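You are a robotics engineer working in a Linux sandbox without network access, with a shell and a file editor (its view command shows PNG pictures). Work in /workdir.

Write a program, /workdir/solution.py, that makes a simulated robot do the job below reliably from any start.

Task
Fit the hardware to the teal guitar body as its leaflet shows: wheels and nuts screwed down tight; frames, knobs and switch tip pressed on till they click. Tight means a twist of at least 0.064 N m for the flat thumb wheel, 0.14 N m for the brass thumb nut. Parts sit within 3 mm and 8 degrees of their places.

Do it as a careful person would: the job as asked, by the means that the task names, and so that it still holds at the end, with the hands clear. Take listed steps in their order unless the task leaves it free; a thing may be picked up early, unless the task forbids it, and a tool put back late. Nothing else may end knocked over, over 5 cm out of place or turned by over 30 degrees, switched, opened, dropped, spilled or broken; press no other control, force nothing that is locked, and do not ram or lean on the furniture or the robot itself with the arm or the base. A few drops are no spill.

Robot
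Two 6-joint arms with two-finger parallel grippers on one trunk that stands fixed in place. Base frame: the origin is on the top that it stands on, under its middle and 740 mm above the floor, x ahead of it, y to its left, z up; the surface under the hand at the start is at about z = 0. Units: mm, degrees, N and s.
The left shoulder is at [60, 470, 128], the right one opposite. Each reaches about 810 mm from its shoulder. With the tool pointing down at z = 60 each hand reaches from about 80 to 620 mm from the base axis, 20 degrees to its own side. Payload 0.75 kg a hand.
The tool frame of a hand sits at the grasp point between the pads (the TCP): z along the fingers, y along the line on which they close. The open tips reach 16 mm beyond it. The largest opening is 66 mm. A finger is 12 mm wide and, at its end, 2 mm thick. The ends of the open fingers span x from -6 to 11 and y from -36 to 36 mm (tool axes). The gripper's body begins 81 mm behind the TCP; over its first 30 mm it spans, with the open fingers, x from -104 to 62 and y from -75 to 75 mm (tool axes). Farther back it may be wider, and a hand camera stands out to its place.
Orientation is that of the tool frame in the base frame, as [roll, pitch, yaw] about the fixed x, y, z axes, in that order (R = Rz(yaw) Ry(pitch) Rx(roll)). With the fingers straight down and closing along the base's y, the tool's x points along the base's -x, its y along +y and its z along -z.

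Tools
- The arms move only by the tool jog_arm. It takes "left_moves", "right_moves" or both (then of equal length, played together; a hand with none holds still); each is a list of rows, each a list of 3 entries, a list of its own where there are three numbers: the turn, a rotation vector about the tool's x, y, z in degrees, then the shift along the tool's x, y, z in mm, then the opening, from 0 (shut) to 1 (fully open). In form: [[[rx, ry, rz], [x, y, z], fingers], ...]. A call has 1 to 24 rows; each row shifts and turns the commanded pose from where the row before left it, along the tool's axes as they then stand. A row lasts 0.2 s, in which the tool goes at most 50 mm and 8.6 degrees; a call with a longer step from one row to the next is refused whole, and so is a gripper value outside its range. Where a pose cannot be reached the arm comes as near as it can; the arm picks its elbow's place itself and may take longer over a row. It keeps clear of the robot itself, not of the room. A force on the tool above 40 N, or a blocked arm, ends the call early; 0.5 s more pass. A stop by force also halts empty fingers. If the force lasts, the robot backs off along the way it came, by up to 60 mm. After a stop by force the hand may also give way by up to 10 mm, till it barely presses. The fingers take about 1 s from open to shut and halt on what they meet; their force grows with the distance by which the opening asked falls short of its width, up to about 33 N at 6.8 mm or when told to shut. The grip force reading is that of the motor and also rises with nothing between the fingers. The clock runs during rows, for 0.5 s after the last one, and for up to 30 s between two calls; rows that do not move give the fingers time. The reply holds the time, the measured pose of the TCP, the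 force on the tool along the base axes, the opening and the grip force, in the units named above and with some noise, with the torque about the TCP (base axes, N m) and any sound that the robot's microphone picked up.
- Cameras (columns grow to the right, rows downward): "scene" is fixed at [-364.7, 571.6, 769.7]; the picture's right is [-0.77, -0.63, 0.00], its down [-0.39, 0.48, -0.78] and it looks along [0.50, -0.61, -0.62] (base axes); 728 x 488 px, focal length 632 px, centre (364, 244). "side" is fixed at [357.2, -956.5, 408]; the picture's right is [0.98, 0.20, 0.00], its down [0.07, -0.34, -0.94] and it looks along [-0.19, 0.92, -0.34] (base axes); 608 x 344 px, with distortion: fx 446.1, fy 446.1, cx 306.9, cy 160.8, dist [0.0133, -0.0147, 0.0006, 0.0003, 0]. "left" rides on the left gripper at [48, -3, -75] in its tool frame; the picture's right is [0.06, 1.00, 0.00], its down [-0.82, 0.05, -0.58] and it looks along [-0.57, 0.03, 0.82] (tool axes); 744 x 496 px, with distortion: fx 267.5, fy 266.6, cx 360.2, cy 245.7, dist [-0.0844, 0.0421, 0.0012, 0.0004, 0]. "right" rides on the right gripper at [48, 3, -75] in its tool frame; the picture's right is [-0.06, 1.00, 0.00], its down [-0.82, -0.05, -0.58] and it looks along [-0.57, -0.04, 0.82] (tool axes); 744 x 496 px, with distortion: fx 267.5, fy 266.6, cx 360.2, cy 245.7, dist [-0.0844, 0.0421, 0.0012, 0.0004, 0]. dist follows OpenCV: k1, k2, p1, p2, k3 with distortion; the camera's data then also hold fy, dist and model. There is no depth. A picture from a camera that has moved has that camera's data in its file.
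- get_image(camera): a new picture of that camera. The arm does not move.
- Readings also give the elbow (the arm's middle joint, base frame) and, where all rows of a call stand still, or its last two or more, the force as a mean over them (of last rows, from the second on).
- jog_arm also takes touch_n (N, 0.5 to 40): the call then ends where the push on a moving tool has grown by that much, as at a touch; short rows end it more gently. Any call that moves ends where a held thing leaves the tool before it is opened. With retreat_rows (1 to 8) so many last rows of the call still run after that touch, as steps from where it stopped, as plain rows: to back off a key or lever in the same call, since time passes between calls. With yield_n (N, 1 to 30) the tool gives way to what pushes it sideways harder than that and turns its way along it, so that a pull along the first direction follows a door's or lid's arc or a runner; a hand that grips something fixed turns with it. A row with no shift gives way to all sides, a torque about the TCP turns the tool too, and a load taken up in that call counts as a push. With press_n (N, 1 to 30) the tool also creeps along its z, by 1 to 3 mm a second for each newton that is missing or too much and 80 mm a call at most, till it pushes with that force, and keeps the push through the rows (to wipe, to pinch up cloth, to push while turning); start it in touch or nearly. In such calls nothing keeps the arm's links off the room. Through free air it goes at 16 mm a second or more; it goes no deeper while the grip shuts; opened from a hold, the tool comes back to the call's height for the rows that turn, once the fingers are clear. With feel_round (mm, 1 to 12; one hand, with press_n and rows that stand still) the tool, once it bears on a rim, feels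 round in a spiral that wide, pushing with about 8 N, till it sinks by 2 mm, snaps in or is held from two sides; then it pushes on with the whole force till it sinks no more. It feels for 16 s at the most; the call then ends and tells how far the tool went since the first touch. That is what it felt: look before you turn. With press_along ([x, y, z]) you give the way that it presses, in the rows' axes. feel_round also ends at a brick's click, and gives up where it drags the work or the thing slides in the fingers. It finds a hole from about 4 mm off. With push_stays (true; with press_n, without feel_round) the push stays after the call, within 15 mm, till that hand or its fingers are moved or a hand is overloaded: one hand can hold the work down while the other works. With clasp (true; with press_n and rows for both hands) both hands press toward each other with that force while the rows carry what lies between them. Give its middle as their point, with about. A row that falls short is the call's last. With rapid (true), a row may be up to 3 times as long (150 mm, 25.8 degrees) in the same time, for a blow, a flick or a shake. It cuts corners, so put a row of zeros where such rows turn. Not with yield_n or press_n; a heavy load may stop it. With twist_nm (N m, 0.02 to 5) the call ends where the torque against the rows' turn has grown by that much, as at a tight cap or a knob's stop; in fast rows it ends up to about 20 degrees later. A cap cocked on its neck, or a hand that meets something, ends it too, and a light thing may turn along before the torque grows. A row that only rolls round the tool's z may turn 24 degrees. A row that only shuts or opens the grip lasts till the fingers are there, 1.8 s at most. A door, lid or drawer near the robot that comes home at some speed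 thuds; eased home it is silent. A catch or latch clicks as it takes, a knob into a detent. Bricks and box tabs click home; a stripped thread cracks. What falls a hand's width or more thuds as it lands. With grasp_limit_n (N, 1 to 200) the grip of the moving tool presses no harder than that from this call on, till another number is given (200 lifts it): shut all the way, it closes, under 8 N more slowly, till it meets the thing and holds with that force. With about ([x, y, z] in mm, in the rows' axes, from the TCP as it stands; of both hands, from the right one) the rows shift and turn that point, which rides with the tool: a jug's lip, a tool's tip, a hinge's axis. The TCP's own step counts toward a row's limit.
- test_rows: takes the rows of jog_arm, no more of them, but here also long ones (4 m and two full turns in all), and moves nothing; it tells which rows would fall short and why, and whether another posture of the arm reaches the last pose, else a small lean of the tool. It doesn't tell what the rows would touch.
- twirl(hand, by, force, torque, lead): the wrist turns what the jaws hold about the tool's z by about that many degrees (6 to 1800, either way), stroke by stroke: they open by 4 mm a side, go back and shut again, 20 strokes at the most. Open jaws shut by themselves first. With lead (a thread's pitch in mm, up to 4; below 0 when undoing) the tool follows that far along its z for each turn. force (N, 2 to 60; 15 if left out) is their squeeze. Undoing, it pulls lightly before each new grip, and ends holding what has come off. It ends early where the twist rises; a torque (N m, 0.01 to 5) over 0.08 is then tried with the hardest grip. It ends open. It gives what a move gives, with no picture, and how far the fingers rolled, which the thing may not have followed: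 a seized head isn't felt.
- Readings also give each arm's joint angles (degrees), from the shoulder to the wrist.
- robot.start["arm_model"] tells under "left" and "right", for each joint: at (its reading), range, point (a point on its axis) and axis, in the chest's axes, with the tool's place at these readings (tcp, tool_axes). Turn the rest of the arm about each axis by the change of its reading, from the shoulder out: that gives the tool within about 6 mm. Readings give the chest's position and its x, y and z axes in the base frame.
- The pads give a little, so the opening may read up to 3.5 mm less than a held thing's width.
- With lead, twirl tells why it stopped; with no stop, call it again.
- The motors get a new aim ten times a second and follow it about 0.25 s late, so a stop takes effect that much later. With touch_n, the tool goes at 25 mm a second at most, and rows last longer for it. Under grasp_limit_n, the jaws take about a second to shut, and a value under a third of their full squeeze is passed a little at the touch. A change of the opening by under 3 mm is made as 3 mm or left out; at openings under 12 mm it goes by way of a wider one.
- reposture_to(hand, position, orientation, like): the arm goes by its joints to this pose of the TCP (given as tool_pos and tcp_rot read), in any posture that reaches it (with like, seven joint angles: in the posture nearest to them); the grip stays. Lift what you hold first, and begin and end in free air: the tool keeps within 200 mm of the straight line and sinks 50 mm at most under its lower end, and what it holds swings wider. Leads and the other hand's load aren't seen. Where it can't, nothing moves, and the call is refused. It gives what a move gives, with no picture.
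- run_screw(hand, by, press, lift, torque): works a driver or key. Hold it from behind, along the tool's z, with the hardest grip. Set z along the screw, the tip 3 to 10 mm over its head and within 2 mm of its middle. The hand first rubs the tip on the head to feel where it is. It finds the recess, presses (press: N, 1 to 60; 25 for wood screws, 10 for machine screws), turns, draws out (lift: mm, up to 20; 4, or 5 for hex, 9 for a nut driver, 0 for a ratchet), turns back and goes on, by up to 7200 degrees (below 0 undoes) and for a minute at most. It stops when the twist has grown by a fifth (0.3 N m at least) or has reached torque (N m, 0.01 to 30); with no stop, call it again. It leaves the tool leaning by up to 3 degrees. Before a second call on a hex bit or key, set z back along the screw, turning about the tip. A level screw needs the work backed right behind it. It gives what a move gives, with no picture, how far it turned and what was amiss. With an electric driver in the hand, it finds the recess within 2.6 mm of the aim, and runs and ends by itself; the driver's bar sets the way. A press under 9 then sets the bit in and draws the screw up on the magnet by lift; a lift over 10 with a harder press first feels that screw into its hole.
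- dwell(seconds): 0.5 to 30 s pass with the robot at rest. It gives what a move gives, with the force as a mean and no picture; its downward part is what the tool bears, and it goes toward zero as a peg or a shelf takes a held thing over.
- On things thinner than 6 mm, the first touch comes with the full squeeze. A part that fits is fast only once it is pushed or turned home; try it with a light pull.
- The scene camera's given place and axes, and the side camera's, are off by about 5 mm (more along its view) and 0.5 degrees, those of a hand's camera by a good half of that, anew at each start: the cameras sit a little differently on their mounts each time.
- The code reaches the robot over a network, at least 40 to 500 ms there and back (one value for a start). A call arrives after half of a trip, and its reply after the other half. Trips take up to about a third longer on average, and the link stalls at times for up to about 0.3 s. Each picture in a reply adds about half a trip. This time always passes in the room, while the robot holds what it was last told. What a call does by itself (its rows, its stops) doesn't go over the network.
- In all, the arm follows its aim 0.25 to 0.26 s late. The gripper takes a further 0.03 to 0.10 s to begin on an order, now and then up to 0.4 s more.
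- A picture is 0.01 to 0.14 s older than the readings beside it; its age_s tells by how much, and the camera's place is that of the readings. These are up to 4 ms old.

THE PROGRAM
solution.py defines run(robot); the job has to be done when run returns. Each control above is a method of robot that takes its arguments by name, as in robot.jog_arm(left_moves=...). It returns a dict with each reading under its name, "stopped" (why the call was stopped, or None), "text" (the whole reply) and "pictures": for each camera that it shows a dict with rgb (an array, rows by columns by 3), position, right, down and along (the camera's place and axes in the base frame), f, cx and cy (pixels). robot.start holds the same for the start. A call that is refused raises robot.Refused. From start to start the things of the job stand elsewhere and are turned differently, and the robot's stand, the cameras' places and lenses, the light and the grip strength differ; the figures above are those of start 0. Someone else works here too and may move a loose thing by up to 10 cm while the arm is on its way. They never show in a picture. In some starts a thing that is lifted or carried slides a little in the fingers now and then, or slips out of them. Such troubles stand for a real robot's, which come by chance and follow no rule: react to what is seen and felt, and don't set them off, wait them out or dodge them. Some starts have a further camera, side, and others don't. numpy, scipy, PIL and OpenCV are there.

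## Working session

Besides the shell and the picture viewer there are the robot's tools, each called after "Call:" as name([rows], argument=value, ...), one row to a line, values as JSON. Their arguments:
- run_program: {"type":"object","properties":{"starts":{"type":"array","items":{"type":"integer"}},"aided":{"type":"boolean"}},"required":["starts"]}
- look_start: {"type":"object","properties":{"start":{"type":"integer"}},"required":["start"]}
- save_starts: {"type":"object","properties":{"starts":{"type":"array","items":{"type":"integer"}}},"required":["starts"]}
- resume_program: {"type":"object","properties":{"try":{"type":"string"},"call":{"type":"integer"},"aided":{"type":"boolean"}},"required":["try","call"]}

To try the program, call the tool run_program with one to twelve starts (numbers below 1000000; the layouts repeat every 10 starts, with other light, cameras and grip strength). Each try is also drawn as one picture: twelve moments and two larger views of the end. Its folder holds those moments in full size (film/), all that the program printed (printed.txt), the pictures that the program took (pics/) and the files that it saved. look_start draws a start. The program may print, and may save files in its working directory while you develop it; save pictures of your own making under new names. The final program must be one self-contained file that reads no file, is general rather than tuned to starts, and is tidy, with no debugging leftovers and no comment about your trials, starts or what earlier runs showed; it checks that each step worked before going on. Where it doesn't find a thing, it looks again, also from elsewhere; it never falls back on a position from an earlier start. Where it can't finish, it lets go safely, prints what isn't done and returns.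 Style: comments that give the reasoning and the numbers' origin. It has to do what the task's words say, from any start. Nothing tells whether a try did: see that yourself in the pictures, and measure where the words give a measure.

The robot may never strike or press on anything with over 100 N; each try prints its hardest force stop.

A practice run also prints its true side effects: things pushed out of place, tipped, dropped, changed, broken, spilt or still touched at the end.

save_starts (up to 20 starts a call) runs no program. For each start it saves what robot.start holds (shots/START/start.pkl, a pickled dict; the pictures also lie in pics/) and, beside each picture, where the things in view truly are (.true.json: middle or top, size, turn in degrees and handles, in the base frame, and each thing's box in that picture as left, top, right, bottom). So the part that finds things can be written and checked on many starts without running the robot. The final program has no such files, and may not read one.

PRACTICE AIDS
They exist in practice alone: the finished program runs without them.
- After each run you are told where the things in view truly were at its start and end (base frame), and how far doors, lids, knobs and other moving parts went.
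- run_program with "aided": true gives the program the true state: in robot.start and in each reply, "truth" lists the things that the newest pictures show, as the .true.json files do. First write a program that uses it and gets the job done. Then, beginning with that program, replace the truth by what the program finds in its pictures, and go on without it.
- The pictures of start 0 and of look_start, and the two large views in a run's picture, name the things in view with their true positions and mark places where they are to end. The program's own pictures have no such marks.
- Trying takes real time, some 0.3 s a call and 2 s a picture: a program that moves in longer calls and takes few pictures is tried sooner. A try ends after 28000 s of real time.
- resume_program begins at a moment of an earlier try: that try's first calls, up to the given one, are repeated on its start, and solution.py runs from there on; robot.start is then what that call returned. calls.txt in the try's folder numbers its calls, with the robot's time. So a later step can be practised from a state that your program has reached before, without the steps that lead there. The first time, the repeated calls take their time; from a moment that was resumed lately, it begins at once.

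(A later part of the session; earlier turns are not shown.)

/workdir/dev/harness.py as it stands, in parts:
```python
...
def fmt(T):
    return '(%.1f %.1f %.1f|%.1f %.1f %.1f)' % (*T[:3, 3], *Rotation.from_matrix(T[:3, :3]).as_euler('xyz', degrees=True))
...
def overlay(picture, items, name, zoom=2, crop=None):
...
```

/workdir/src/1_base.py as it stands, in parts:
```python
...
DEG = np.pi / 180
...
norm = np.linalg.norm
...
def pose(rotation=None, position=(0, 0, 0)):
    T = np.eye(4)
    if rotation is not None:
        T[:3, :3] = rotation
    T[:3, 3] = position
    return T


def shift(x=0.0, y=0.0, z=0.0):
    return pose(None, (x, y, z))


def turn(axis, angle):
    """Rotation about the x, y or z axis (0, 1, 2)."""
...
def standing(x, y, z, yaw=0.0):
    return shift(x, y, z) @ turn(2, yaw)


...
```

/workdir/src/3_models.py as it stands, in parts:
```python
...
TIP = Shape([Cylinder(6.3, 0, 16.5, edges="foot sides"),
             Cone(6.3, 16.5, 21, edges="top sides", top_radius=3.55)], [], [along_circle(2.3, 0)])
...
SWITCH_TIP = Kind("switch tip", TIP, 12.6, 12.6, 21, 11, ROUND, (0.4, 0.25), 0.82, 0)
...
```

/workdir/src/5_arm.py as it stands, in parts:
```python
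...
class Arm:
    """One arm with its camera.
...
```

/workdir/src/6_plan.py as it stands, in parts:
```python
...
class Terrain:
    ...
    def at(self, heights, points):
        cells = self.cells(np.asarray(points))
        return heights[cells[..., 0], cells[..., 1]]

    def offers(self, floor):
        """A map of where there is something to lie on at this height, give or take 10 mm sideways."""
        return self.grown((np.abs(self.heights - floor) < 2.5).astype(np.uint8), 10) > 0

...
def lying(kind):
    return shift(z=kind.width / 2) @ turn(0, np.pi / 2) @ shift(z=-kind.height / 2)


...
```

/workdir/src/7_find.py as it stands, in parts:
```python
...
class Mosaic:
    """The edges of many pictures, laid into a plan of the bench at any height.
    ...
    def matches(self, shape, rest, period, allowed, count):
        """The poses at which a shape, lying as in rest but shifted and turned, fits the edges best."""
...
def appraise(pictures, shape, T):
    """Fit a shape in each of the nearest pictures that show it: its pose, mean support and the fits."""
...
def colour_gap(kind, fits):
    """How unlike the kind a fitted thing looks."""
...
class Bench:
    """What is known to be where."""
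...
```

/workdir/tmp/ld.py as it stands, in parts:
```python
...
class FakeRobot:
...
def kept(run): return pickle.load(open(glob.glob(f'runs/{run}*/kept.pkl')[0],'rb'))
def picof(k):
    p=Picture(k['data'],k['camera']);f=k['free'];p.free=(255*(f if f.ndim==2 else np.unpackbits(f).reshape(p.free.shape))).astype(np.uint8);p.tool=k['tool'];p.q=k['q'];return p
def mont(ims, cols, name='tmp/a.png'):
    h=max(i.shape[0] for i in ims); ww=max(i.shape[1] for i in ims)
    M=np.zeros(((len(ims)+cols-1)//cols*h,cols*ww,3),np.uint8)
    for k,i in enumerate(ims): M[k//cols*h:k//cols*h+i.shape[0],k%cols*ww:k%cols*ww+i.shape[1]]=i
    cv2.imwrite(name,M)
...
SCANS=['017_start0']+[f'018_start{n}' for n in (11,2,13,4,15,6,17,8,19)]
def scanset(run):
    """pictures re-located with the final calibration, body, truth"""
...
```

```bash
cd /workdir; grep -H "missing" runs/02[5-9]*/notes.txt | grep -v "\[\]" ; grep -H "seek.*\[\] " runs/02[5-9]*/notes.txt; cat tmp/t5.py; sed -n 1,120p src/4_vision.py
```

```text
runs/027_start96/notes.txt:[131] missing ['switch tip']
runs/029_start112/notes.txt:[131] missing ['switch tip']
runs/025_start64/notes.txt:[963] seek gold knob [] T[249.0, -48.0] yaw 178.0 tilt 0 z [44.0, 60.0] T[45.0, -307.0] yaw 28.0 tilt 0 z [0.0, 16.0] T[231.0, -143.0] yaw 56.0 tilt 0 z [44.0, 60.0] T[255.0, -189.0] yaw -110.0 tilt 0 z [44.0, 60.0]
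runs/026_start64/notes.txt:[861] seek switch tip [] 
runs/026_start64/notes.txt:[1039] seek gold knob [] T[247.0, -49.0] yaw 135.0 tilt 0 z [44.0, 60.0] T[45.0, -307.0] yaw 28.0 tilt 0 z [0.0, 16.0] T[229.0, -143.0] yaw 85.0 tilt 0 z [44.0, 60.0] T[252.0, -189.0] yaw 22.0 tilt 0 z [44.0, 60.0]
runs/026_start75/notes.txt:[974] seek switch tip [] 
runs/026_start75/notes.txt:[1029] seek switch tip [] 
runs/026_start75/notes.txt:[1044] seek switch tip [] 
runs/026_start75/notes.txt:[1159] seek switch tip [] 
runs/026_start75/notes.txt:[1174] seek switch tip [] 
runs/026_start75/notes.txt:[1342] seek switch tip [] 
runs/026_start75/notes.txt:[1357] seek switch tip [] 
runs/026_start80/notes.txt:[922] seek switch tip [] 
runs/026_start80/notes.txt:[1062] seek switch tip [] 
runs/026_start81/notes.txt:[933] seek switch tip [] 
runs/026_start82/notes.txt:[1071] seek switch tip [] 
runs/026_start89/notes.txt:[890] seek switch tip [] 
runs/026_start89/notes.txt:[943] seek switch tip [] 
runs/026_start89/notes.txt:[1228] seek switch tip [] 
runs/026_start89/notes.txt:[1260] seek switch tip [] 
runs/026_start89/notes.txt:[1276] seek switch tip [] 
runs/026_start89/notes.txt:[1443] seek switch tip [] 
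runs/027_start96/notes.txt:[457] seek tailpiece [] T[409.0, -269.0] yaw -99.0 tilt 0 z [0.0, 12.0]
runs/028_start107/notes.txt:[288] seek black pickup [] T[340.0, 28.0] yaw -90.0 tilt 0 z [24.0, 58.0] T[135.0, 265.0] yaw -105.0 tilt 90 z [0.0, 38.0]
runs/028_start107/notes.txt:[303] seek black pickup [] T[340.0, 28.0] yaw -90.0 tilt 0 z [24.0, 58.0] T[135.0, 265.0] yaw -105.0 tilt 90 z [0.0, 38.0]
runs/028_start107/notes.txt:[400] seek black pickup [] T[340.0, 28.0] yaw -90.0 tilt 0 z [24.0, 58.0] T[135.0, 265.0] yaw -105.0 tilt 90 z [0.0, 38.0]
runs/028_start107/notes.txt:[480] seek black pickup [] T[340.0, 28.0] yaw -90.0 tilt 0 z [24.0, 58.0] T[135.0, 265.0] yaw -105.0 tilt 90 z [0.0, 38.0]
runs/028_start107/notes.txt:[577] seek black pickup [] T[340.0, 28.0] yaw -90.0 tilt 0 z [24.0, 58.0] T[135.0, 265.0] yaw -105.0 tilt 90 z [0.0, 38.0]
runs/028_start107/notes.txt:[657] seek black pickup [] T[340.0, 28.0] yaw -90.0 tilt 0 z [24.0, 58.0] T[135.0, 265.0] yaw -105.0 tilt 90 z [0.0, 38.0]
runs/028_start107/notes.txt:[754] seek black pickup [] T[340.0, 28.0] yaw -90.0 tilt 0 z [24.0, 58.0] T[135.0, 265.0] yaw -105.0 tilt 90 z [0.0, 38.0]
runs/028_start107/notes.txt:[834] seek black pickup [] T[340.0, 28.0] yaw -90.0 tilt 0 z [24.0, 58.0] T[135.0, 265.0] yaw -105.0 tilt 90 z [0.0, 38.0]
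runs/029_start112/notes.txt:[932] seek switch tip [] 
exec(open('tmp/ld.py').read())
LOG=[]
def note(*a): LOG.append(' '.join(map(str,a)))
def one(run):
    cv2.setNumThreads(1); LOG.clear()
    P,B,T,arms=scanset(run); t=time.time(); b=Bench(list(arms.values()),B)
    b.find_card([p for p in P if p.tag=='card']); P=[p for p in P if p.tag=='scan']
    b.find_parts(P); s=f'{run} {time.time()-t:.0f}s card {fmt(b.card)} missing {[k.name for k in KINDS if b.missing(k)]}'
    for p in b.loose:
        tt=min(T,key=lambda t:norm(np.array(t['centre'][:2])-p.pose[:2,3])); d=p.pose[:3,3]-(*tt['centre'][:2],tt['foot_top_z'][0])
        if p.kind is SWITCH_TIP: s+=f'\n    tip {fmt(p.pose)} '+' '.join(l[-15:-2]+';' for l in LOG if 'tip' in l); tip=p
        elif not all(w in tt['name'] for w in p.kind.name.split()) or norm(d[:2])>12 or abs(d[2])>3.5: s+=f'\n    ?? {p.kind.name} {tt["name"]} {d}'
    s+=' racks '+' '.join(fmt(T) for T in b.racks.values())+' '.join(l[-7:] for l in LOG if 'rack' in l)
    pickle.dump((b.card,[(p.kind.name,p.pose) for p in b.loose],list(b.racks.values())),open(f'tmp/bench_{run}.pkl','wb')); open(f'tmp/cand_{run}.txt','w').write('\n'.join(LOG))
    im=np.zeros((260,260,3),np.uint8)
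    if not b.missing(SWITCH_TIP):
        p=appraise(P,TIP,tip.pose)[2][0][0]; s+=' rss %d'%(__import__('resource').getrusage(0).ru_maxrss/1024); u,v=p.pixels(tip.pose[None,:3,3])[0].astype(int); big=np.pad(overlay(p,[(TIP,tip.pose)],'',3),((130,130),(130,130),(0,0))); im=big[3*v:3*v+260,3*u:3*u+260]
    return s,im
if __name__=='__main__':
    from multiprocessing import Pool
    R=Pool(2).map(one,SCANS); print('\n'.join(r[0] for r in R)); mont([r[1] for r in R],5)


# ---------------------------------------------------------------- pictures

# Straight edges of one finger (start and end; tool axes, y counted from the fingertip's face).
FINGER_EDGES = np.array([
    [(7.9, 0.0, 16.28), (-0.88, -0.05, 16.22)], [(-1.35, 0.08, 15.36), (-25.45, 6.71, -51.95)],
    [(8.64, 1.61, 17.22), (18.67, 25.1, -34.39)], [(9.71, 7.21, -42.16), (6.06, 3.48, -18.22)],
    [(10.55, 6.88, -42.96), (17.04, 7.93, -49.88)], [(9.11, 8.28, -54.92), (-5.6, 7.38, -55.4)],
    [(25.19, 14.99, -43.3), (25.47, 20.58, -43.11)]])
# Two rings of points that together cover a finger as its camera sees it.
FINGER_COVER = [
    [(8, 0, 16.3), (8.5, 1.9, 16.3), (18.7, 25.1, -34.4), (25.2, 23, -43.2), (26, 30, -44),
     (30, 30, -54), (22, 34, -66), (-20, 30, -76), (-34, 9, -76), (-25.5, 6.7, -52), (-1.1, 0, 16.2)],
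    [(25.2, 8, -43.2), (25.4, 26, -43.2), (22, 26, -60), (22, 8, -60)]]
EDGE_MIN = 0.015   # wood grain and shadow rims stay below this contrast per pixel


def lookup(image, uv):
    """An image's values at any array of (column, row) positions."""
    flat = np.asarray(uv, np.float32).reshape(-1, 2)
    rows = -(-len(flat) // 1024)    # remap wants a 2-D array of moderate size
    grid = np.zeros((max(rows, 1) * 1024, 2), np.float32)
    grid[:len(flat)] = flat
    values = cv2.remap(image, grid.reshape(-1, 1024, 2), None, cv2.INTER_LINEAR,
                       borderMode=cv2.BORDER_REPLICATE)
    return values.reshape(-1, *image.shape[2:])[:len(flat)].reshape(uv.shape[:-1] + image.shape[2:])


class Picture:
    """A camera picture with the pose from which it was taken."""

    def __init__(self, data, camera=None):
        self.lens = data
        u, _, v = np.linalg.svd(np.array([data["right"], data["down"], data["along"]]).T)
        self.told = pose(u @ v, data["position"])
        self.camera = self.told if camera is None else camera
        self.free = np.zeros(data["rgb"].shape[:2], np.uint8)   # 255 where no finger is in the way
        self.free[4:-4, 4:-4] = 255

    def blurred(self, sigma):
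        return cv2.GaussianBlur(self.lens["rgb"].astype(np.float32), (0, 0), sigma)

    @cached_property
    def fine(self):
        return self.blurred(0.7)

    @cached_property
    def soft(self):
        return self.blurred(3.0)

    @cached_property
    def grain(self):
        """The slope that the sensor's noise alone makes, which in the dark would pass for edges."""
        fine = self.blurred(0.7)
        return 2.5 * np.median(np.abs(fine - cv2.GaussianBlur(fine, (0, 0), 1.2)).mean(2))

    def window(self, points, margin=40):
        """The piece of the picture round some points, which is quicker to work on than the whole."""
        uv, lens = self.pixels(points), self.lens
        left, top = (uv.min(0) - margin).clip(0).astype(int)
        right, bottom = (uv.max(0) + margin).astype(int)
        area = np.s_[top:bottom, left:right]
        piece = Picture(dict(lens, rgb=lens["rgb"][area], cx=lens["cx"] - left, cy=lens["cy"] - top),
                        self.camera)
        piece.grain, piece.free = self.grain, self.free[area]
        return piece

    def project(self, points):
        """Pixels of points given in the camera's axes."""
        lens = self.lens
        x, y = (points[..., i] / np.maximum(points[..., 2], 1e-3) for i in (0, 1))
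        k1, k2, p1, p2, k3 = lens.get("dist", np.zeros(5))
        r = np.minimum(x * x + y * y, 9.0)
        s = 1 + r * (k1 + r * (k2 + r * k3))
        u = x * s + 2 * p1 * x * y + p2 * (r + 2 * x * x)
        v = y * s + p1 * (r + 2 * y * y) + 2 * p2 * x * y
        return np.stack([lens["f"] * u + lens["cx"], lens.get("fy", lens["f"]) * v + lens["cy"]],
                        -1).clip(-5000, 5000)

    def pixels(self, points):
        return self.project(apply(inv(self.camera), points))

    def shows(self, uv):
        return lookup(self.free, uv) > 252

    def mask_fingers(self, mount, width):
        for ring in FINGER_COVER:
            ring = np.array(ring) + (0, width / 2, 0)
            ring = np.vstack([np.linspace(a, b, 6) for a, b in zip(ring, np.roll(ring, -1, 0))])
            for side in (-1, 1):
                points = apply(inv(mount), ring * (1, side, 1))
                points[:, 2] = np.maximum(points[:, 2], norm(points[:, :2], axis=1) / 2.5)
                polygon = [self.project(points).round().astype(np.int32)]
                cv2.fillPoly(self.free, polygon, 0)
                cv2.polylines(self.free, polygon, True, 0, 6)

    def across(self, points, directions):
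        """Pixels of edge points (camera axes), and the picture's directions across the edges."""
        uv = self.project(points)
        t = self.project(points + 0.2 * directions) - uv
        t /= norm(t, axis=1)[:, None] + 1e-9
        return uv, np.c_[t[:, 1], -t[:, 0]]

    def find_edges(self, uv, normals, reach):
        """Distance along each normal to the likeliest edge within reach, and its contrast.

        Contrast is what the fine picture's slope has over the soft one's: that keeps the
        sharp rims of things and drops the rims of shadows.  It is taken relative to the
        brightness, as black parts often lie in the hand's own shadow.
        """
        steps = np.arange(-reach - 1.5, reach + 1.51, 0.5)
        line = uv[:, None] + steps[None, :, None] * normals[:, None]
        aside = np.c_[-normals[:, 1], normals[:, 0]][:, None]
        fine = sum(lookup(self.fine, line + k * aside) for k in (-1, 0, 1)) / 3
        soft = lookup(self.soft, line)
        slope, soft_slope = (norm(a[:, 4:] - a[:, :-4], axis=2) / 2 for a in (fine, soft))
        contrast = (slope - soft_slope - self.grain) / (np.minimum(soft[:, 2:-2].mean(2), 70) + 12)
        before, here, after = slope[:, :-2], slope[:, 1:-1], slope[:, 2:]
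        contrast = np.maximum(contrast[:, 1:-1], 0) * ((here >= before) & (here >= after))
```

```bash
cd /workdir; cat > tmp/t50.py <<'E'
exec(open('tmp/ld.py').read())
run='029_start112'
B,cal=pickle.load(open(f'runs/{run}/cal.pkl','rb')); arms={}
for side,off,m in cal: a=arms[side]=Arm(FakeRobot(2),side,[]); a.offsets=off; a.mount=m
K=[k for k in kept(run) if k['tag']=='seek' and k['n']==932]
P=[picof(k) for k in K]; print(len(P))
T=standing(248.3,-281.3,0,-107.9*DEG)@lying(SWITCH_TIP)
print(fmt(T))
Tf,s,fits=appraise(P,TIP,T); print(fmt(Tf),s/SWITCH_TIP.clarity,[round(f.support,2) for _,f in fits], colour_gap(SWITCH_TIP,fits))
ims=[]
for p,f in fits:
    im=overlay(p,[(TIP,f.pose)],'',4); ims.append(im)
mont(ims,4)
m=Mosaic(P)
b=Bench(list(arms.values()),B)
terrain=b.terrain(racks=False); allowed=terrain.offers(0)
c=m.matches(TIP,lying(SWITCH_TIP),2*np.pi,lambda at: terrain.at(allowed,at),60)
for i,x in enumerate(c): 
    if norm(x[:2,3]-T[:2,3])<15: print(i,fmt(x))
print([tuple(x[:2,3].astype(int)) for x in c[:20]])
E
python3 tmp/t50.py
```

```text
31
(258.3 -284.5 6.3|90.0 0.0 -107.9)
(251.4 -281.8 6.3|89.9 -0.0 -107.5) 0.5102675059008656 [np.float64(0.62), np.float64(0.23), np.float64(0.34), np.float64(0.48)] 0.32680708
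0 (249.4 -283.5 6.3|90.0 0.0 -121.6)
[(np.int64(249), np.int64(-283)), (np.int64(229), np.int64(-272)), (np.int64(0), np.int64(-43)), (np.int64(-30), np.int64(415)), (np.int64(-11), np.int64(-59)), (np.int64(-34), np.int64(-471)), (np.int64(410), np.int64(-303)), (np.int64(471), np.int64(336)), (np.int64(516), np.int64(340)), (np.int64(23), np.int64(-45)), (np.int64(534), np.int64(-439)), (np.int64(527), np.int64(66)), (np.int64(470), np.int64(377)), (np.int64(-22), np.int64(-49)), (np.int64(455), np.int64(129)), (np.int64(533), np.int64(-338)), (np.int64(338), np.int64(485)), (np.int64(272), np.int64(491)), (np.int64(145), np.int64(-200)), (np.int64(-39), np.int64(31))]
```

```bash
cd /workdir; cat > tmp/t50.py <<'E'
exec(open('tmp/ld.py').read())
run='029_start112'
K=[k for k in kept(run) if k['tag']=='seek' and k['n']==932]
P=[picof(k) for k in K]; print(len(P))
L=lying(SWITCH_TIP); ims=[]
for T in (shift(249.4,-283.5)@turn(2,-121.6*DEG)@pose(L[:3,:3],(0,0,6.3)), shift(248.3,-281.3)@turn(2,-107.9*DEG)@pose(L[:3,:3],(0,0,6.3))):
  print(fmt(T))
  Tf,s,fits=appraise(P,TIP,T); print(fmt(Tf),s/SWITCH_TIP.clarity,[round(f.support,2) for _,f in fits], colour_gap(SWITCH_TIP,fits), SWITCH_TIP.clarity)
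  for p,f in fits:
    im=overlay(p,[(TIP,f.pose)],'',3); ims.append(im)
mont(ims,4)
E
python3 tmp/t50.py; sed -n 120,215p src/4_vision.py
```

```text
31
(249.4 -283.5 6.3|90.0 0.0 -121.6)
(247.7 -282.8 6.2|90.0 0.0 -120.6) 0.6751098614796386 [np.float64(0.48), np.float64(0.65), np.float64(0.48), np.float64(0.61)] 0.24803093 0.82
(248.3 -281.3 6.3|90.0 0.0 -107.9)
(248.3 -281.0 6.2|90.0 -0.0 -108.5) 0.6950693273893301 [np.float64(0.58), np.float64(0.61), np.float64(0.49), np.float64(0.6)] 0.26850763 0.82
        contrast = np.maximum(contrast[:, 1:-1], 0) * ((here >= before) & (here >= after))
        steps = steps[3:-3]
        merit = contrast / (contrast + 0.08) * np.exp(-0.5 * (steps / (0.8 * reach)) ** 2)
        best = np.arange(len(uv)), merit.argmax(1)
        peak = 0.25 * (before - after)[best] / np.minimum((before - 2 * here + after)[best], -1e-6)
        return steps[best[1]] + peak.clip(-0.5, 0.5), contrast[best]

    @cached_property
    def edge_field(self):
        """Edge contrast with doubled direction angle, so that crossing edges cancel."""
        terms = []
        for image in (self.fine, self.soft):
            gx, gy = (cv2.Sobel(image, -1, *d, scale=1 / 8) for d in ((1, 0), (0, 1)))
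            terms.append([cv2.transform(a, np.ones((1, 3))) for a in (gx * gx, gy * gy, gx * gy)])
        (xx, yy, xy), (soft_xx, soft_yy, _) = terms
        contrast = np.maximum(np.sqrt(xx + yy) - np.sqrt(soft_xx + soft_yy) - self.grain, 0)
        contrast /= np.minimum(self.soft.mean(2), 70) + 12
        weight = contrast / (contrast + 0.06) / (xx + yy + 1e-6) * (self.free > 0)
        return np.dstack([(xx - yy) * weight, 2 * xy * weight])

    def edge_rays(self):
        """For each pixel on an edge: the rays to its two ends (base axes), and its strength."""
        field, lens = self.edge_field, self.lens
        strength, angle = norm(field, axis=2), np.arctan2(field[..., 1], field[..., 0]) / 2
        slopes = [(3000 * strength * f(angle)).astype(np.int16) for f in (np.cos, np.sin)]
        at = np.nonzero(cv2.Canny(*slopes, 950, 1300, L2gradient=True))
        half = 0.5 * np.c_[-np.sin(angle[at]), np.cos(angle[at])]
        uv = np.stack([np.c_[at[1], at[0]] + side * half for side in (-1, 1)], 1)
        matrix = np.array([[lens["f"], 0, lens["cx"]], [0, lens["fy"], lens["cy"]], [0, 0, 1]])
        rays = cv2.undistortPoints(uv.reshape(-1, 1, 2), matrix, np.array(lens["dist"], float))
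        rays = np.dstack([rays.reshape(-1, 2, 2), np.ones((len(uv), 2))])
        return rays @ self.camera[:3, :3].T, strength[at]


Fit = namedtuple("Fit", "pose support count information")


def visible_edges(picture, shape, T, others=()):
    """The shape's edge points (its own axes) that the picture can show, with their directions.

    others are (shape, pose) of things that may stand in the way.
    """
    eye = picture.camera[:3, 3]
    points, directions = shape.contour(apply(inv(T), eye))
    seen = apply(inv(picture.camera) @ T, points)
    keep = (seen[:, 2] > 15) & picture.shows(picture.project(seen))
    points, directions = points[keep], directions[keep]
    for other, place in others:
        keep = ~other.hides(apply(inv(place) @ T, points), apply(inv(place), eye), 1.2)
        points, directions = points[keep], directions[keep]
    return points, directions


def fit(pictures, shape, start, spread, others=(), reaches=(4, 3, 2, 1.5), pivot=None, prior=None):
    """Move a shape from the pose start till its edges lie on the edges in the pictures.

    spread is the doubt (3 shifts, 3 turns) in the pose prior, in the axes of pivot.  Support
    is the share of the shape's visible edge points that found an edge within a pixel.
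    """
    prior = start if prior is None else prior
    pivot = prior if pivot is None else pivot
    T, weights = start, 1 / np.asarray(spread, float) ** 2
    for reach in reaches:
        jacobians, misses, trusts = [np.zeros((0, 6))], [np.zeros(0)], [np.zeros(0)]
        for picture in pictures:
            points, directions = visible_edges(picture, shape, T, others)
            to_camera = inv(picture.camera) @ T
            seen = apply(to_camera, points)
            uv, normals = picture.across(seen, directions @ to_camera[:3, :3].T)
            miss, contrast = picture.find_edges(uv, normals, reach)
            axes = (inv(picture.camera) @ pivot)[:3, :3].T
            rate = np.stack([((picture.project(seen + 0.01 * a) - uv) * normals).sum(1)
                             for a in axes], 1) / 0.01
            jacobians.append(np.c_[rate, np.cross(apply(inv(pivot) @ T, points), rate)])
            misses.append(miss)
            trusts.append((contrast > EDGE_MIN) * contrast / (contrast + 0.04))
        J, miss, trust = np.vstack(jacobians), np.concatenate(misses), np.concatenate(trusts)
        moved, step = to_vector(inv(pivot) @ T @ inv(prior) @ pivot), np.zeros(6)
        for _ in range(4):
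            # Neighbouring points err alike, so each counts as good to 1 px only.
            w = trust / (1 + ((miss - J @ step) / (0.35 * reach)) ** 2)
            information = J.T @ (w[:, None] * J)
            step = np.linalg.solve(information + np.diag(weights), J.T @ (w * miss) - weights * moved)
        T = pivot @ from_vector(step) @ inv(pivot) @ T
    hits = (trust > 0) & (np.abs(miss - J @ step) < 1.0)
    return Fit(T, hits.sum() / max(len(hits), 1), len(hits), information)


def grid(*ranges):
    """All combinations of steps, from (half width, step) for each axis."""
    axes = [np.arange(-int(half / step), int(half / step) + 1) * step for half, step in ranges]
    return np.stack(np.meshgrid(*axes, indexing="ij"), -1).reshape(-1, len(axes))


def search(pictures, shape, poses, offsets, blur=1.0, keep=3):
    """The best distinct placements among the poses shifted by the offsets (base axes)."""
```

View /workdir/tmp/a.png

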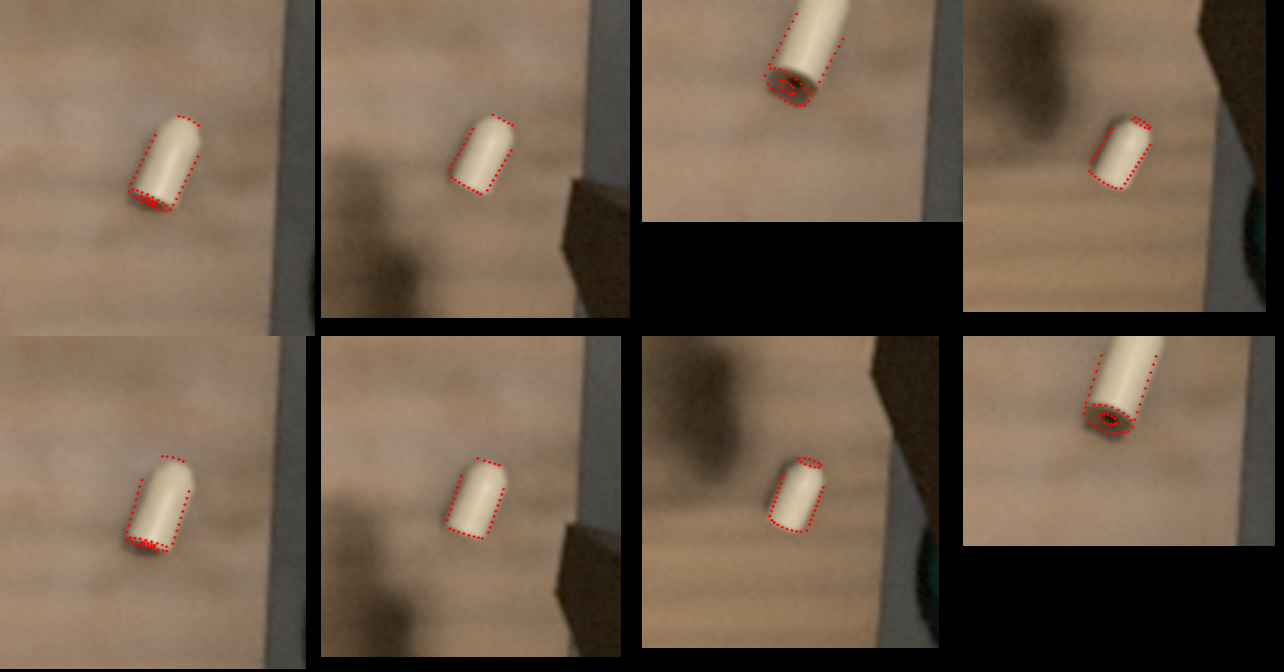

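```bash
cd /workdir; cat > tmp/t51.py <<'E'
# tip candidates (merit, gap) in scan sets and seek sets
exec(open('tmp/ld.py').read())
import re as _re
def sets():
    for run in SCANS: yield run,None
    for d in sorted(glob.glob('runs/02[7-9]_start*')):
        for l in open(d+'/notes.txt'):
            m=_re.match(r'\[(\d+)\] seek',l)
            if m: yield d[5:],int(m.group(1))
def one(job):
    run,n=job; cv2.setNumThreads(1)
    if n is None:
        P,B,T,arms=scanset(run); P=[p for p in P if p.tag=='scan']
    else:
        B,cal=pickle.load(open(f'runs/{run}/cal.pkl','rb')); arms={}
        for side,off,m in cal: a=arms[side]=Arm(FakeRobot(2),side,[]); a.offsets=off; a.mount=m
        P=[picof(k) for k in pickle.load(open(f'runs/{run}/kept.pkl','rb')) if k['tag']=='seek' and k['n']==n]
    if not P: return ''
    b=Bench(list(arms.values()),B); m=Mosaic(P); terrain=b.terrain(racks=False); allowed=terrain.offers(0); out=[]
    for T in m.matches(TIP,lying(SWITCH_TIP),2*np.pi,lambda at: terrain.at(allowed,at),14):
        T,s,fits=appraise(P,TIP,T)
        if s/SWITCH_TIP.clarity>0.45:
            gap=colour_gap(SWITCH_TIP,fits)
            if gap<0.55: out.append('(%d %d) %.2f g%.2f n%d'%(*T[:2,3],s/SWITCH_TIP.clarity,gap,len(fits)))
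    return f'{run} {n} {len(P)}: '+' | '.join(out)
if __name__=='__main__':
    from multiprocessing import Pool
    for r in Pool(2).imap(one,list(sets())): print(r,flush=True)
E
timeout 560 python3 tmp/t51.py
```

```text
017_start0 None 26: (240 272) 0.56 g0.14 n4 | (169 235) 0.55 g0.01 n4 | (215 312) 0.58 g0.20 n4 | (208 -313) 0.79 g0.18 n4 | (191 -303) 0.70 g0.13 n4 | (287 288) 0.75 g0.24 n4 | (268 331) 0.75 g0.24 n4 | (150 276) 0.58 g0.02 n4
018_start11 None 26: (543 362) 0.75 g0.12 n4 | (335 321) 0.68 g0.03 n4 | (287 380) 0.66 g0.11 n4 | (585 -305) 0.92 g0.29 n4 | (299 293) 0.67 g0.04 n4 | (252 352) 0.56 g0.00 n4 | (586 352) 0.49 g0.25 n4 | (585 -285) 0.86 g0.05 n4
018_start2 None 26: (65 -11) 0.62 g0.05 n4 | (249 198) 0.78 g0.05 n4 | (322 230) 0.65 g0.02 n4 | (304 271) 0.70 g0.09 n4 | (153 1) 0.62 g0.03 n4 | (136 -41) 0.59 g0.02 n4 | (82 32) 0.54 g0.04 n4 | (231 241) 0.80 g0.08 n4 | (247 -283) 0.67 g0.30 n4
018_start13 None 26: (319 -393) 0.81 g0.10 n4 | (314 -373) 0.74 g0.04 n4 | (387 254) 0.57 g0.02 n4 | (310 211) 0.55 g0.04 n4 | (507 -260) 0.60 g0.45 n4
018_start4 None 26: (197 318) 0.69 g0.06 n4 | (246 244) 0.70 g0.02 n4 | (376 349) 0.62 g0.20 n4 | (176 277) 0.72 g0.00 n4 | (264 285) 0.51 g0.12 n4 | (330 345) 0.64 g0.12 n4 | (383 273) 0.59 g0.13 n4 | (349 -429) 0.60 g0.06 n4
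018_start15 None 26: (598 311) 0.45 g0.34 n4 | (628 342) 0.50 g0.41 n4 | (575 394) 0.49 g0.31 n4 | (545 363) 0.51 g0.37 n4 | (81 -293) 0.80 g0.00 n4 | (175 235) 0.66 g0.12 n4 | (64 -304) 0.69 g0.00 n4 | (131 233) 0.51 g0.16 n4
018_start6 None 26: (159 97) 0.74 g0.05 n4 | (100 147) 0.70 g0.09 n4 | (86 271) 0.73 g0.04 n4 | (70 112) 0.66 g0.09 n4 | (130 62) 0.66 g0.13 n4 | (114 235) 0.59 g0.39 n4 | (27 221) 0.62 g0.12 n4 | (459 362) 0.63 g0.04 n4
018_start17 None 26: (155 -248) 0.81 g0.07 n4 | (303 362) 0.72 g0.28 n4 | (384 260) 0.84 g0.05 n4 | (348 367) 0.68 g0.19 n4 | (311 209) 0.62 g0.06 n4 | (307 254) 0.86 g0.03 n4 | (356 293) 0.46 g0.20 n4 | (386 215) 0.48 g0.14 n4 | (141 -236) 0.69 g0.05 n4 | (312 287) 0.61 g0.07 n4
018_start8 None 26: (512 -281) 0.71 g0.09 n4 | (396 362) 0.68 g0.44 n4 | (303 293) 0.49 g0.03 n4 | (303 248) 0.49 g0.06 n4 | (359 282) 0.68 g0.14 n4 | (229 296) 0.50 g0.10 n4 | (402 287) 0.46 g0.10 n4 | (499 -264) 0.73 g0.24 n4 | (376 -442) 0.63 g0.32 n4
018_start19 None 26: (98 -368) 0.77 g0.29 n4 | (211 345) 0.82 g0.21 n4 | (118 -365) 0.68 g0.37 n4 | (327 276) 0.78 g0.02 n4 | (195 388) 0.72 g0.31 n3 | (328 230) 0.68 g0.14 n4 | (253 225) 0.59 g0.06 n4 | (268 416) 0.70 g0.37 n3 | (249 271) 0.66 g0.10 n4
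027_start75 519 5: (80 -294) 0.60 g0.05 n4 | (177 -168) 0.68 g0.18 n4 | (64 -303) 0.45 g0.11 n4 | (129 -222) 0.66 g0.07 n4 | (169 -173) 0.57 g0.24 n4
027_start82 468 5: (248 -281) 0.73 g0.22 n4 | (229 -276) 0.61 g0.19 n4
027_start89 163 5: (328 231) 0.86 g0.28 n4 | (285 375) 1.05 g0.31 n3 | (211 346) 0.90 g0.06 n4 | (325 278) 0.96 g0.40 n4 | (251 227) 0.78 g0.18 n4 | (194 389) 0.86 g0.03 n4 | (246 273) 0.91 g0.19 n4 | (328 232) 0.86 g0.26 n4 | (279 375) 0.59 g0.07 n3
027_start89 465 5: (-31 69) 0.71 g0.43 n1 | (-31 69) 0.56 g0.24 n1 | (97 -367) 0.85 g0.39 n2 | (118 -366) 0.69 g0.23 n3
027_start89 525 5: 
027_start89 870 5: (156 -333) 0.81 g0.28 n4 | (175 -326) 0.63 g0.24 n4
027_start90 483 5: (190 -302) 0.57 g0.06 n4 | (208 -313) 0.75 g0.12 n4
027_start91 249 5: (595 451) 0.72 g0.13 n2 | (616 367) 0.45 g0.07 n4 | (637 439) 0.58 g0.27 n3 | (573 377) 0.52 g0.12 n4
027_start91 499 5: (167 42) 1.01 g0.36 n4 | (190 -44) 0.86 g0.23 n4 | (184 -11) 0.67 g0.04 n4 | (181 -9) 0.92 g0.28 n4 | (166 34) 0.58 g0.17 n4
027_start93 807 5: (322 -392) 0.83 g0.08 n4 | (312 -374) 0.67 g0.02 n4
027_start93 838 5: (279 -391) 0.76 g0.03 n4 | (272 -373) 0.63 g0.01 n4
027_start94 790 5: (346 -431) 0.68 g0.01 n4 | (362 -417) 0.85 g0.05 n4
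027_start96 457 5: (201 -286) 0.68 g0.18 n1 | (183 -279) 0.66 g0.17 n1
027_start96 472 5: (200 -286) 0.94 g0.11 n1
027_start96 536 5: 
028_start100 163 5: (214 315) 0.83 g0.15 n3 | (150 279) 0.50 g0.26 n4 | (236 275) 0.78 g0.26 n3 | (171 240) 0.50 g0.14 n4 | (270 333) 0.51 g0.17 n2
028_start100 181 5: (214 315) 0.77 g0.12 n4 | (150 279) 0.50 g0.10 n4 | (236 274) 0.78 g0.22 n3 | (170 239) 0.50 g0.13 n4 | (271 333) 0.55 g0.10 n2 | (109 165) 0.63 g0.35 n3
028_start100 522 5: (194 -301) 0.57 g0.02 n4 | (209 -312) 0.70 g0.08 n4
028_start101 432 5: 
028_start101 496 5: (133 -131) 0.64 g0.12 n4
028_start101 528 5: (139 -132) 0.66 g0.53 n4 | (137 -131) 0.61 g0.17 n4
028_start103 833 5: (321 -393) 0.88 g0.00 n4 | (313 -374) 0.71 g0.03 n4
028_start103 864 5: (324 -395) 0.86 g0.00 n4 | (314 -377) 0.63 g0.01 n4 | (479 -195) 0.47 g0.03 n2
028_start103 895 5: (282 -396) 0.76 g0.05 n4 | (272 -379) 0.64 g0.02 n4
028_start103 913 5: (282 -396) 0.81 g0.05 n4 | (275 -377) 0.67 g0.04 n4
028_start104 470 5: (351 -432) 0.68 g0.23 n2 | (367 -419) 0.83 g0.31 n1
028_start105 514 5: (179 -168) 0.84 g0.28 n4 | (81 -292) 0.87 g0.11 n4 | (68 -306) 0.59 g0.03 n4 | (128 -223) 0.61 g0.41 n4
028_start107 192 5: 
028_start107 222 5: 
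028_start107 252 5: 
028_start107 288 5: (361 288) 0.56 g0.39 n3 | (326 283) 0.45 g0.39 n4
028_start107 303 5: (313 361) 0.52 g0.24 n4 | (313 206) 0.79 g0.12 n3 | (360 289) 0.58 g0.31 n3 | (323 284) 0.54 g0.26 n3 | (310 251) 0.82 g0.13 n3 | (388 256) 0.82 g0.24 n3 | (351 365) 0.53 g0.28 n4
028_start107 400 31: (153 -251) 0.81 g0.09 n4 | (390 258) 0.79 g0.03 n4 | (393 213) 0.72 g0.12 n4 | (352 366) 0.68 g0.10 n4 | (362 290) 0.64 g0.13 n4 | (315 250) 0.47 g0.01 n4 | (136 -241) 0.61 g0.04 n4 | (317 285) 0.62 g0.07 n4 | (308 359) 0.47 g0.11 n4 | (316 207) 0.56 g0.06 n4 | (490 420) 0.65 g0.14 n4
028_start107 480 26: (307 360) 0.57 g0.08 n3 | (310 251) 0.66 g0.07 n4 | (388 258) 0.56 g0.03 n4 | (314 206) 0.59 g0.01 n4 | (351 365) 0.62 g0.04 n3 | (392 212) 0.67 g0.05 n4 | (317 284) 0.59 g0.06 n3
028_start107 577 31: (154 -252) 0.80 g0.14 n4 | (389 258) 0.79 g0.08 n4 | (317 284) 0.57 g0.03 n4 | (362 290) 0.61 g0.10 n4 | (315 250) 0.49 g0.03 n4 | (308 360) 0.66 g0.14 n4 | (353 365) 0.67 g0.09 n4 | (316 207) 0.57 g0.07 n4 | (136 -241) 0.61 g0.02 n4
028_start107 657 26: (307 360) 0.56 g0.08 n3 | (312 251) 0.65 g0.07 n4 | (388 258) 0.56 g0.04 n4 | (392 212) 0.67 g0.06 n4 | (352 365) 0.72 g0.10 n3 | (316 207) 0.59 g0.01 n4 | (316 284) 0.56 g0.02 n3 | (155 -252) 0.77 g0.07 n4
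028_start107 754 31: (154 -251) 0.81 g0.11 n4 | (388 258) 0.78 g0.06 n4 | (312 252) 0.86 g0.00 n4 | (393 213) 0.66 g0.15 n4 | (362 290) 0.65 g0.14 n4 | (316 207) 0.56 g0.07 n4 | (307 360) 0.64 g0.16 n4 | (317 284) 0.58 g0.07 n4 | (137 -241) 0.56 g0.05 n4 | (352 366) 0.69 g0.10 n4
028_start107 834 26: (308 360) 0.59 g0.01 n4 | (310 251) 0.63 g0.03 n4 | (389 258) 0.59 g0.00 n4 | (215 -275) 0.75 g0.50 n4 | (392 212) 0.71 g0.05 n4 | (362 289) 0.60 g0.03 n4 | (314 206) 0.66 g0.04 n4 | (351 365) 0.63 g0.03 n3 | (316 284) 0.64 g0.03 n3 | (-65 0) 0.46 g0.03 n2 | (155 -252) 0.75 g0.02 n4
028_start108 194 5: (225 251) 0.74 g0.45 n4 | (224 297) 0.98 g0.47 n4
028_start108 286 5: (271 288) 0.51 g0.00 n2
029_start107 198 5: (312 205) 0.91 g0.16 n4 | (326 284) 0.47 g0.36 n3
029_start107 984 5: (-26 68) 0.65 g0.18 n1 | (-26 73) 0.64 g0.30 n1
029_start110 490 5: (193 -301) 0.62 g0.06 n4 | (210 -311) 0.93 g0.07 n4
029_start111 451 5: 
029_start111 513 5: (163 15) 0.52 g0.34 n4 | (162 24) 0.59 g0.34 n4
029_start111 768 31: (586 -304) 0.86 g0.21 n4 | (580 -284) 0.70 g0.20 n4 | (472 398) 0.50 g0.08 n4
029_start112 199 5: (319 227) 0.72 g0.10 n4 | (304 271) 0.70 g0.01 n3
029_start112 932 31: (247 -282) 0.68 g0.26 n4 | (230 -271) 0.63 g0.08 n4 | (23 -42) 0.47 g0.39 n4 | (527 67) 0.47 g0.24 n3
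029_start112 1012 26: (229 -277) 0.51 g0.32 n4 | (248 -281) 0.75 g0.29 n4
029_start113 844 5: (286 -392) 0.75 g0.05 n4 | (279 -373) 0.67 g0.02 n4
029_start113 862 5: (284 -393) 0.80 g0.03 n4 | (276 -374) 0.64 g0.02 n4
029_start117 204 5: (312 208) 0.58 g0.23 n3
029_start123 184 5: (310 212) 0.63 g0.04 n2 | (386 210) 0.61 g0.13 n3 | (390 256) 0.78 g0.21 n4 | (460 205) 0.53 g0.46 n4
029_start123 829 5: (282 -393) 0.73 g0.06 n4 | (279 -373) 0.66 g0.04 n4
029_start127 204 5: 
```

```bash
cd /workdir; for d in runs/02[2-9]_start*; do awk -v d=$d '/=====/{s=$3" "$4" "$5} /left the tool/&&/TROUBLE/{print d, s, $1} /not between the fingers/{print d, s, $1, "nb"} /turned in the fingers/{print d, s, $1, "turned"}' $d/notes.txt; done; ls -d runs/02[2-9]_start* | wc -l; sed -n 300,360p src/5_arm.py
```

```text
runs/022_start22 12 switch tip [827] nb
runs/022_start22 12 switch tip [850] nb
runs/022_start22 12 switch tip [898] nb
runs/022_start22 12 switch tip [974] nb
runs/022_start22 12 switch tip [1077] nb
runs/023_start30 1 black pickup [179]
runs/023_start37 12 switch tip [884]
runs/023_start41 9 thumb nut [737] nb
runs/023_start41 9 thumb nut [748] nb
runs/023_start41 9 thumb nut [759] nb
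runs/023_start41 9 thumb nut [771] nb
runs/023_start41 9 thumb nut [782] nb
runs/023_start41 9 thumb nut [793] nb
runs/023_start41 9 thumb nut [795]
runs/023_start41 9 thumb nut [806] nb
runs/023_start41 9 thumb nut [817] nb
runs/023_start41 9 thumb nut [828] nb
runs/023_start41 9 thumb nut [839] nb
runs/023_start41 9 thumb nut [850] nb
runs/023_start41 9 thumb nut [861] nb
runs/023_start41 9 thumb nut [872] nb
runs/024_start32 8 thumb nut [628]
runs/024_start32 12 switch tip [889]
runs/024_start55 8 thumb nut [565]
runs/024_start58 12 switch tip [896]
runs/024_start59 8 thumb nut [517]
runs/024_start59 12 switch tip [865]
runs/024_start60 12 switch tip [860]
runs/025_start73 9 thumb nut [604]
runs/026_start64 5 thumb wheel [407] turned
runs/026_start75 12 switch tip [1281] nb
runs/026_start75 12 switch tip [1463] nb
runs/026_start75 12 switch tip [1494] nb
runs/026_start75 12 switch tip [1524] nb
runs/026_start80 12 switch tip [1043] nb
runs/026_start82 12 switch tip [898] nb
runs/026_start82 12 switch tip [927] nb
runs/026_start82 12 switch tip [1023] nb
runs/026_start82 12 switch tip [1052] nb
runs/026_start89 0 silver pickup [172]
runs/027_start89 7 bridge  [506]
runs/028_start100 0 silver pickup [144]
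runs/028_start101 7 bridge  [509]
runs/028_start103 12 switch tip [845] nb
runs/029_start112 1 black pickup [180]
65
               self.angles(shift(z=-5) @ T)]
        try:
            text = self.robot.test_rows(**{self.side + "_moves": self.rows(way)})["text"]
        except self.robot.Refused:
            return False
        # The first rows only tell how close to the robot the hand is now.
        short = re.findall(r"\d+", text.split("(")[0])
        return "robot's" not in text or max(map(int, short), default=len(way)) < 4

    def snap(self):
        return self.robot.get_image(camera=self.side)["pictures"][self.side]

    def look(self):
        picture = Picture(self.snap())
        picture.arm, picture.q = self, self.inverse(picture.told @ inv(self.told_mount))
        self.locate(picture)
        picture.mask_fingers(self.mount, self.width)
        return picture

    def locate(self, picture):
        picture.tool = self.forward(picture.q + self.offsets)
        picture.camera = picture.tool @ self.mount


class Survey:
    """The body's pose and both arms' joint offsets, from all pictures of the body so far."""

    # Doubts before any picture: the body lies level on its mat; the readings are some degrees off.
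    BODY_DOUBT = [100, 100, 1.0, 0.05 * DEG, 0.05 * DEG, 1]
    OFFSET_DOUBT = [1.5 * DEG] * 6
    # What constant offsets leave unexplained in a picture's pose.
    SCATTER = np.diag(np.square([0.3] * 3 + [0.1 * DEG] * 3))

    def __init__(self, arms, body):
        self.arms, self.body, self.sights = arms, body, []

    def add(self, arm, picture, found):
        """Take in a fit of the body, made with the body as its pivot."""
        weight = inv(inv(found.information + 1e-6 * np.eye(6)) + self.SCATTER)
        self.sights.append((arm, picture.q, arm.mount @ inv(picture.camera) @ found.pose, weight))
        for _ in range(2):
            self.improve()

    def improve(self):
        level = standing(*self.body[:2, 3], BODY_HEIGHT, heading(self.body))
        normal = np.diag(1 / np.r_[self.BODY_DOUBT, self.OFFSET_DOUBT * len(self.arms)] ** 2)
        gradient = normal @ np.concatenate([to_vector(inv(level) @ self.body)]
                                           + [arm.offsets for arm in self.arms])
        to_body = inv(self.body)
        for arm, q, seen, weight in self.sights:
            frames = to_body @ np.array(arm.frames(q + arm.offsets))
            axes, first = frames[range(6), :3, JOINT_AXES], 6 + 6 * self.arms.index(arm)
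            J = np.zeros((6, len(normal)))
            J[:, :6] = -np.eye(6)
            J[:, first:first + 6] = np.c_[np.cross(frames[:6, :3, 3], axes), axes].T
            normal += J.T @ weight @ J
            gradient += J.T @ weight @ to_vector(frames[6] @ seen)
        step = -np.linalg.solve(normal, gradient).reshape(-1, 6)
        self.body = self.body @ from_vector(step[0])
        for arm, change in zip(self.arms, step[1:]):
            arm.offsets = arm.offsets + change
```

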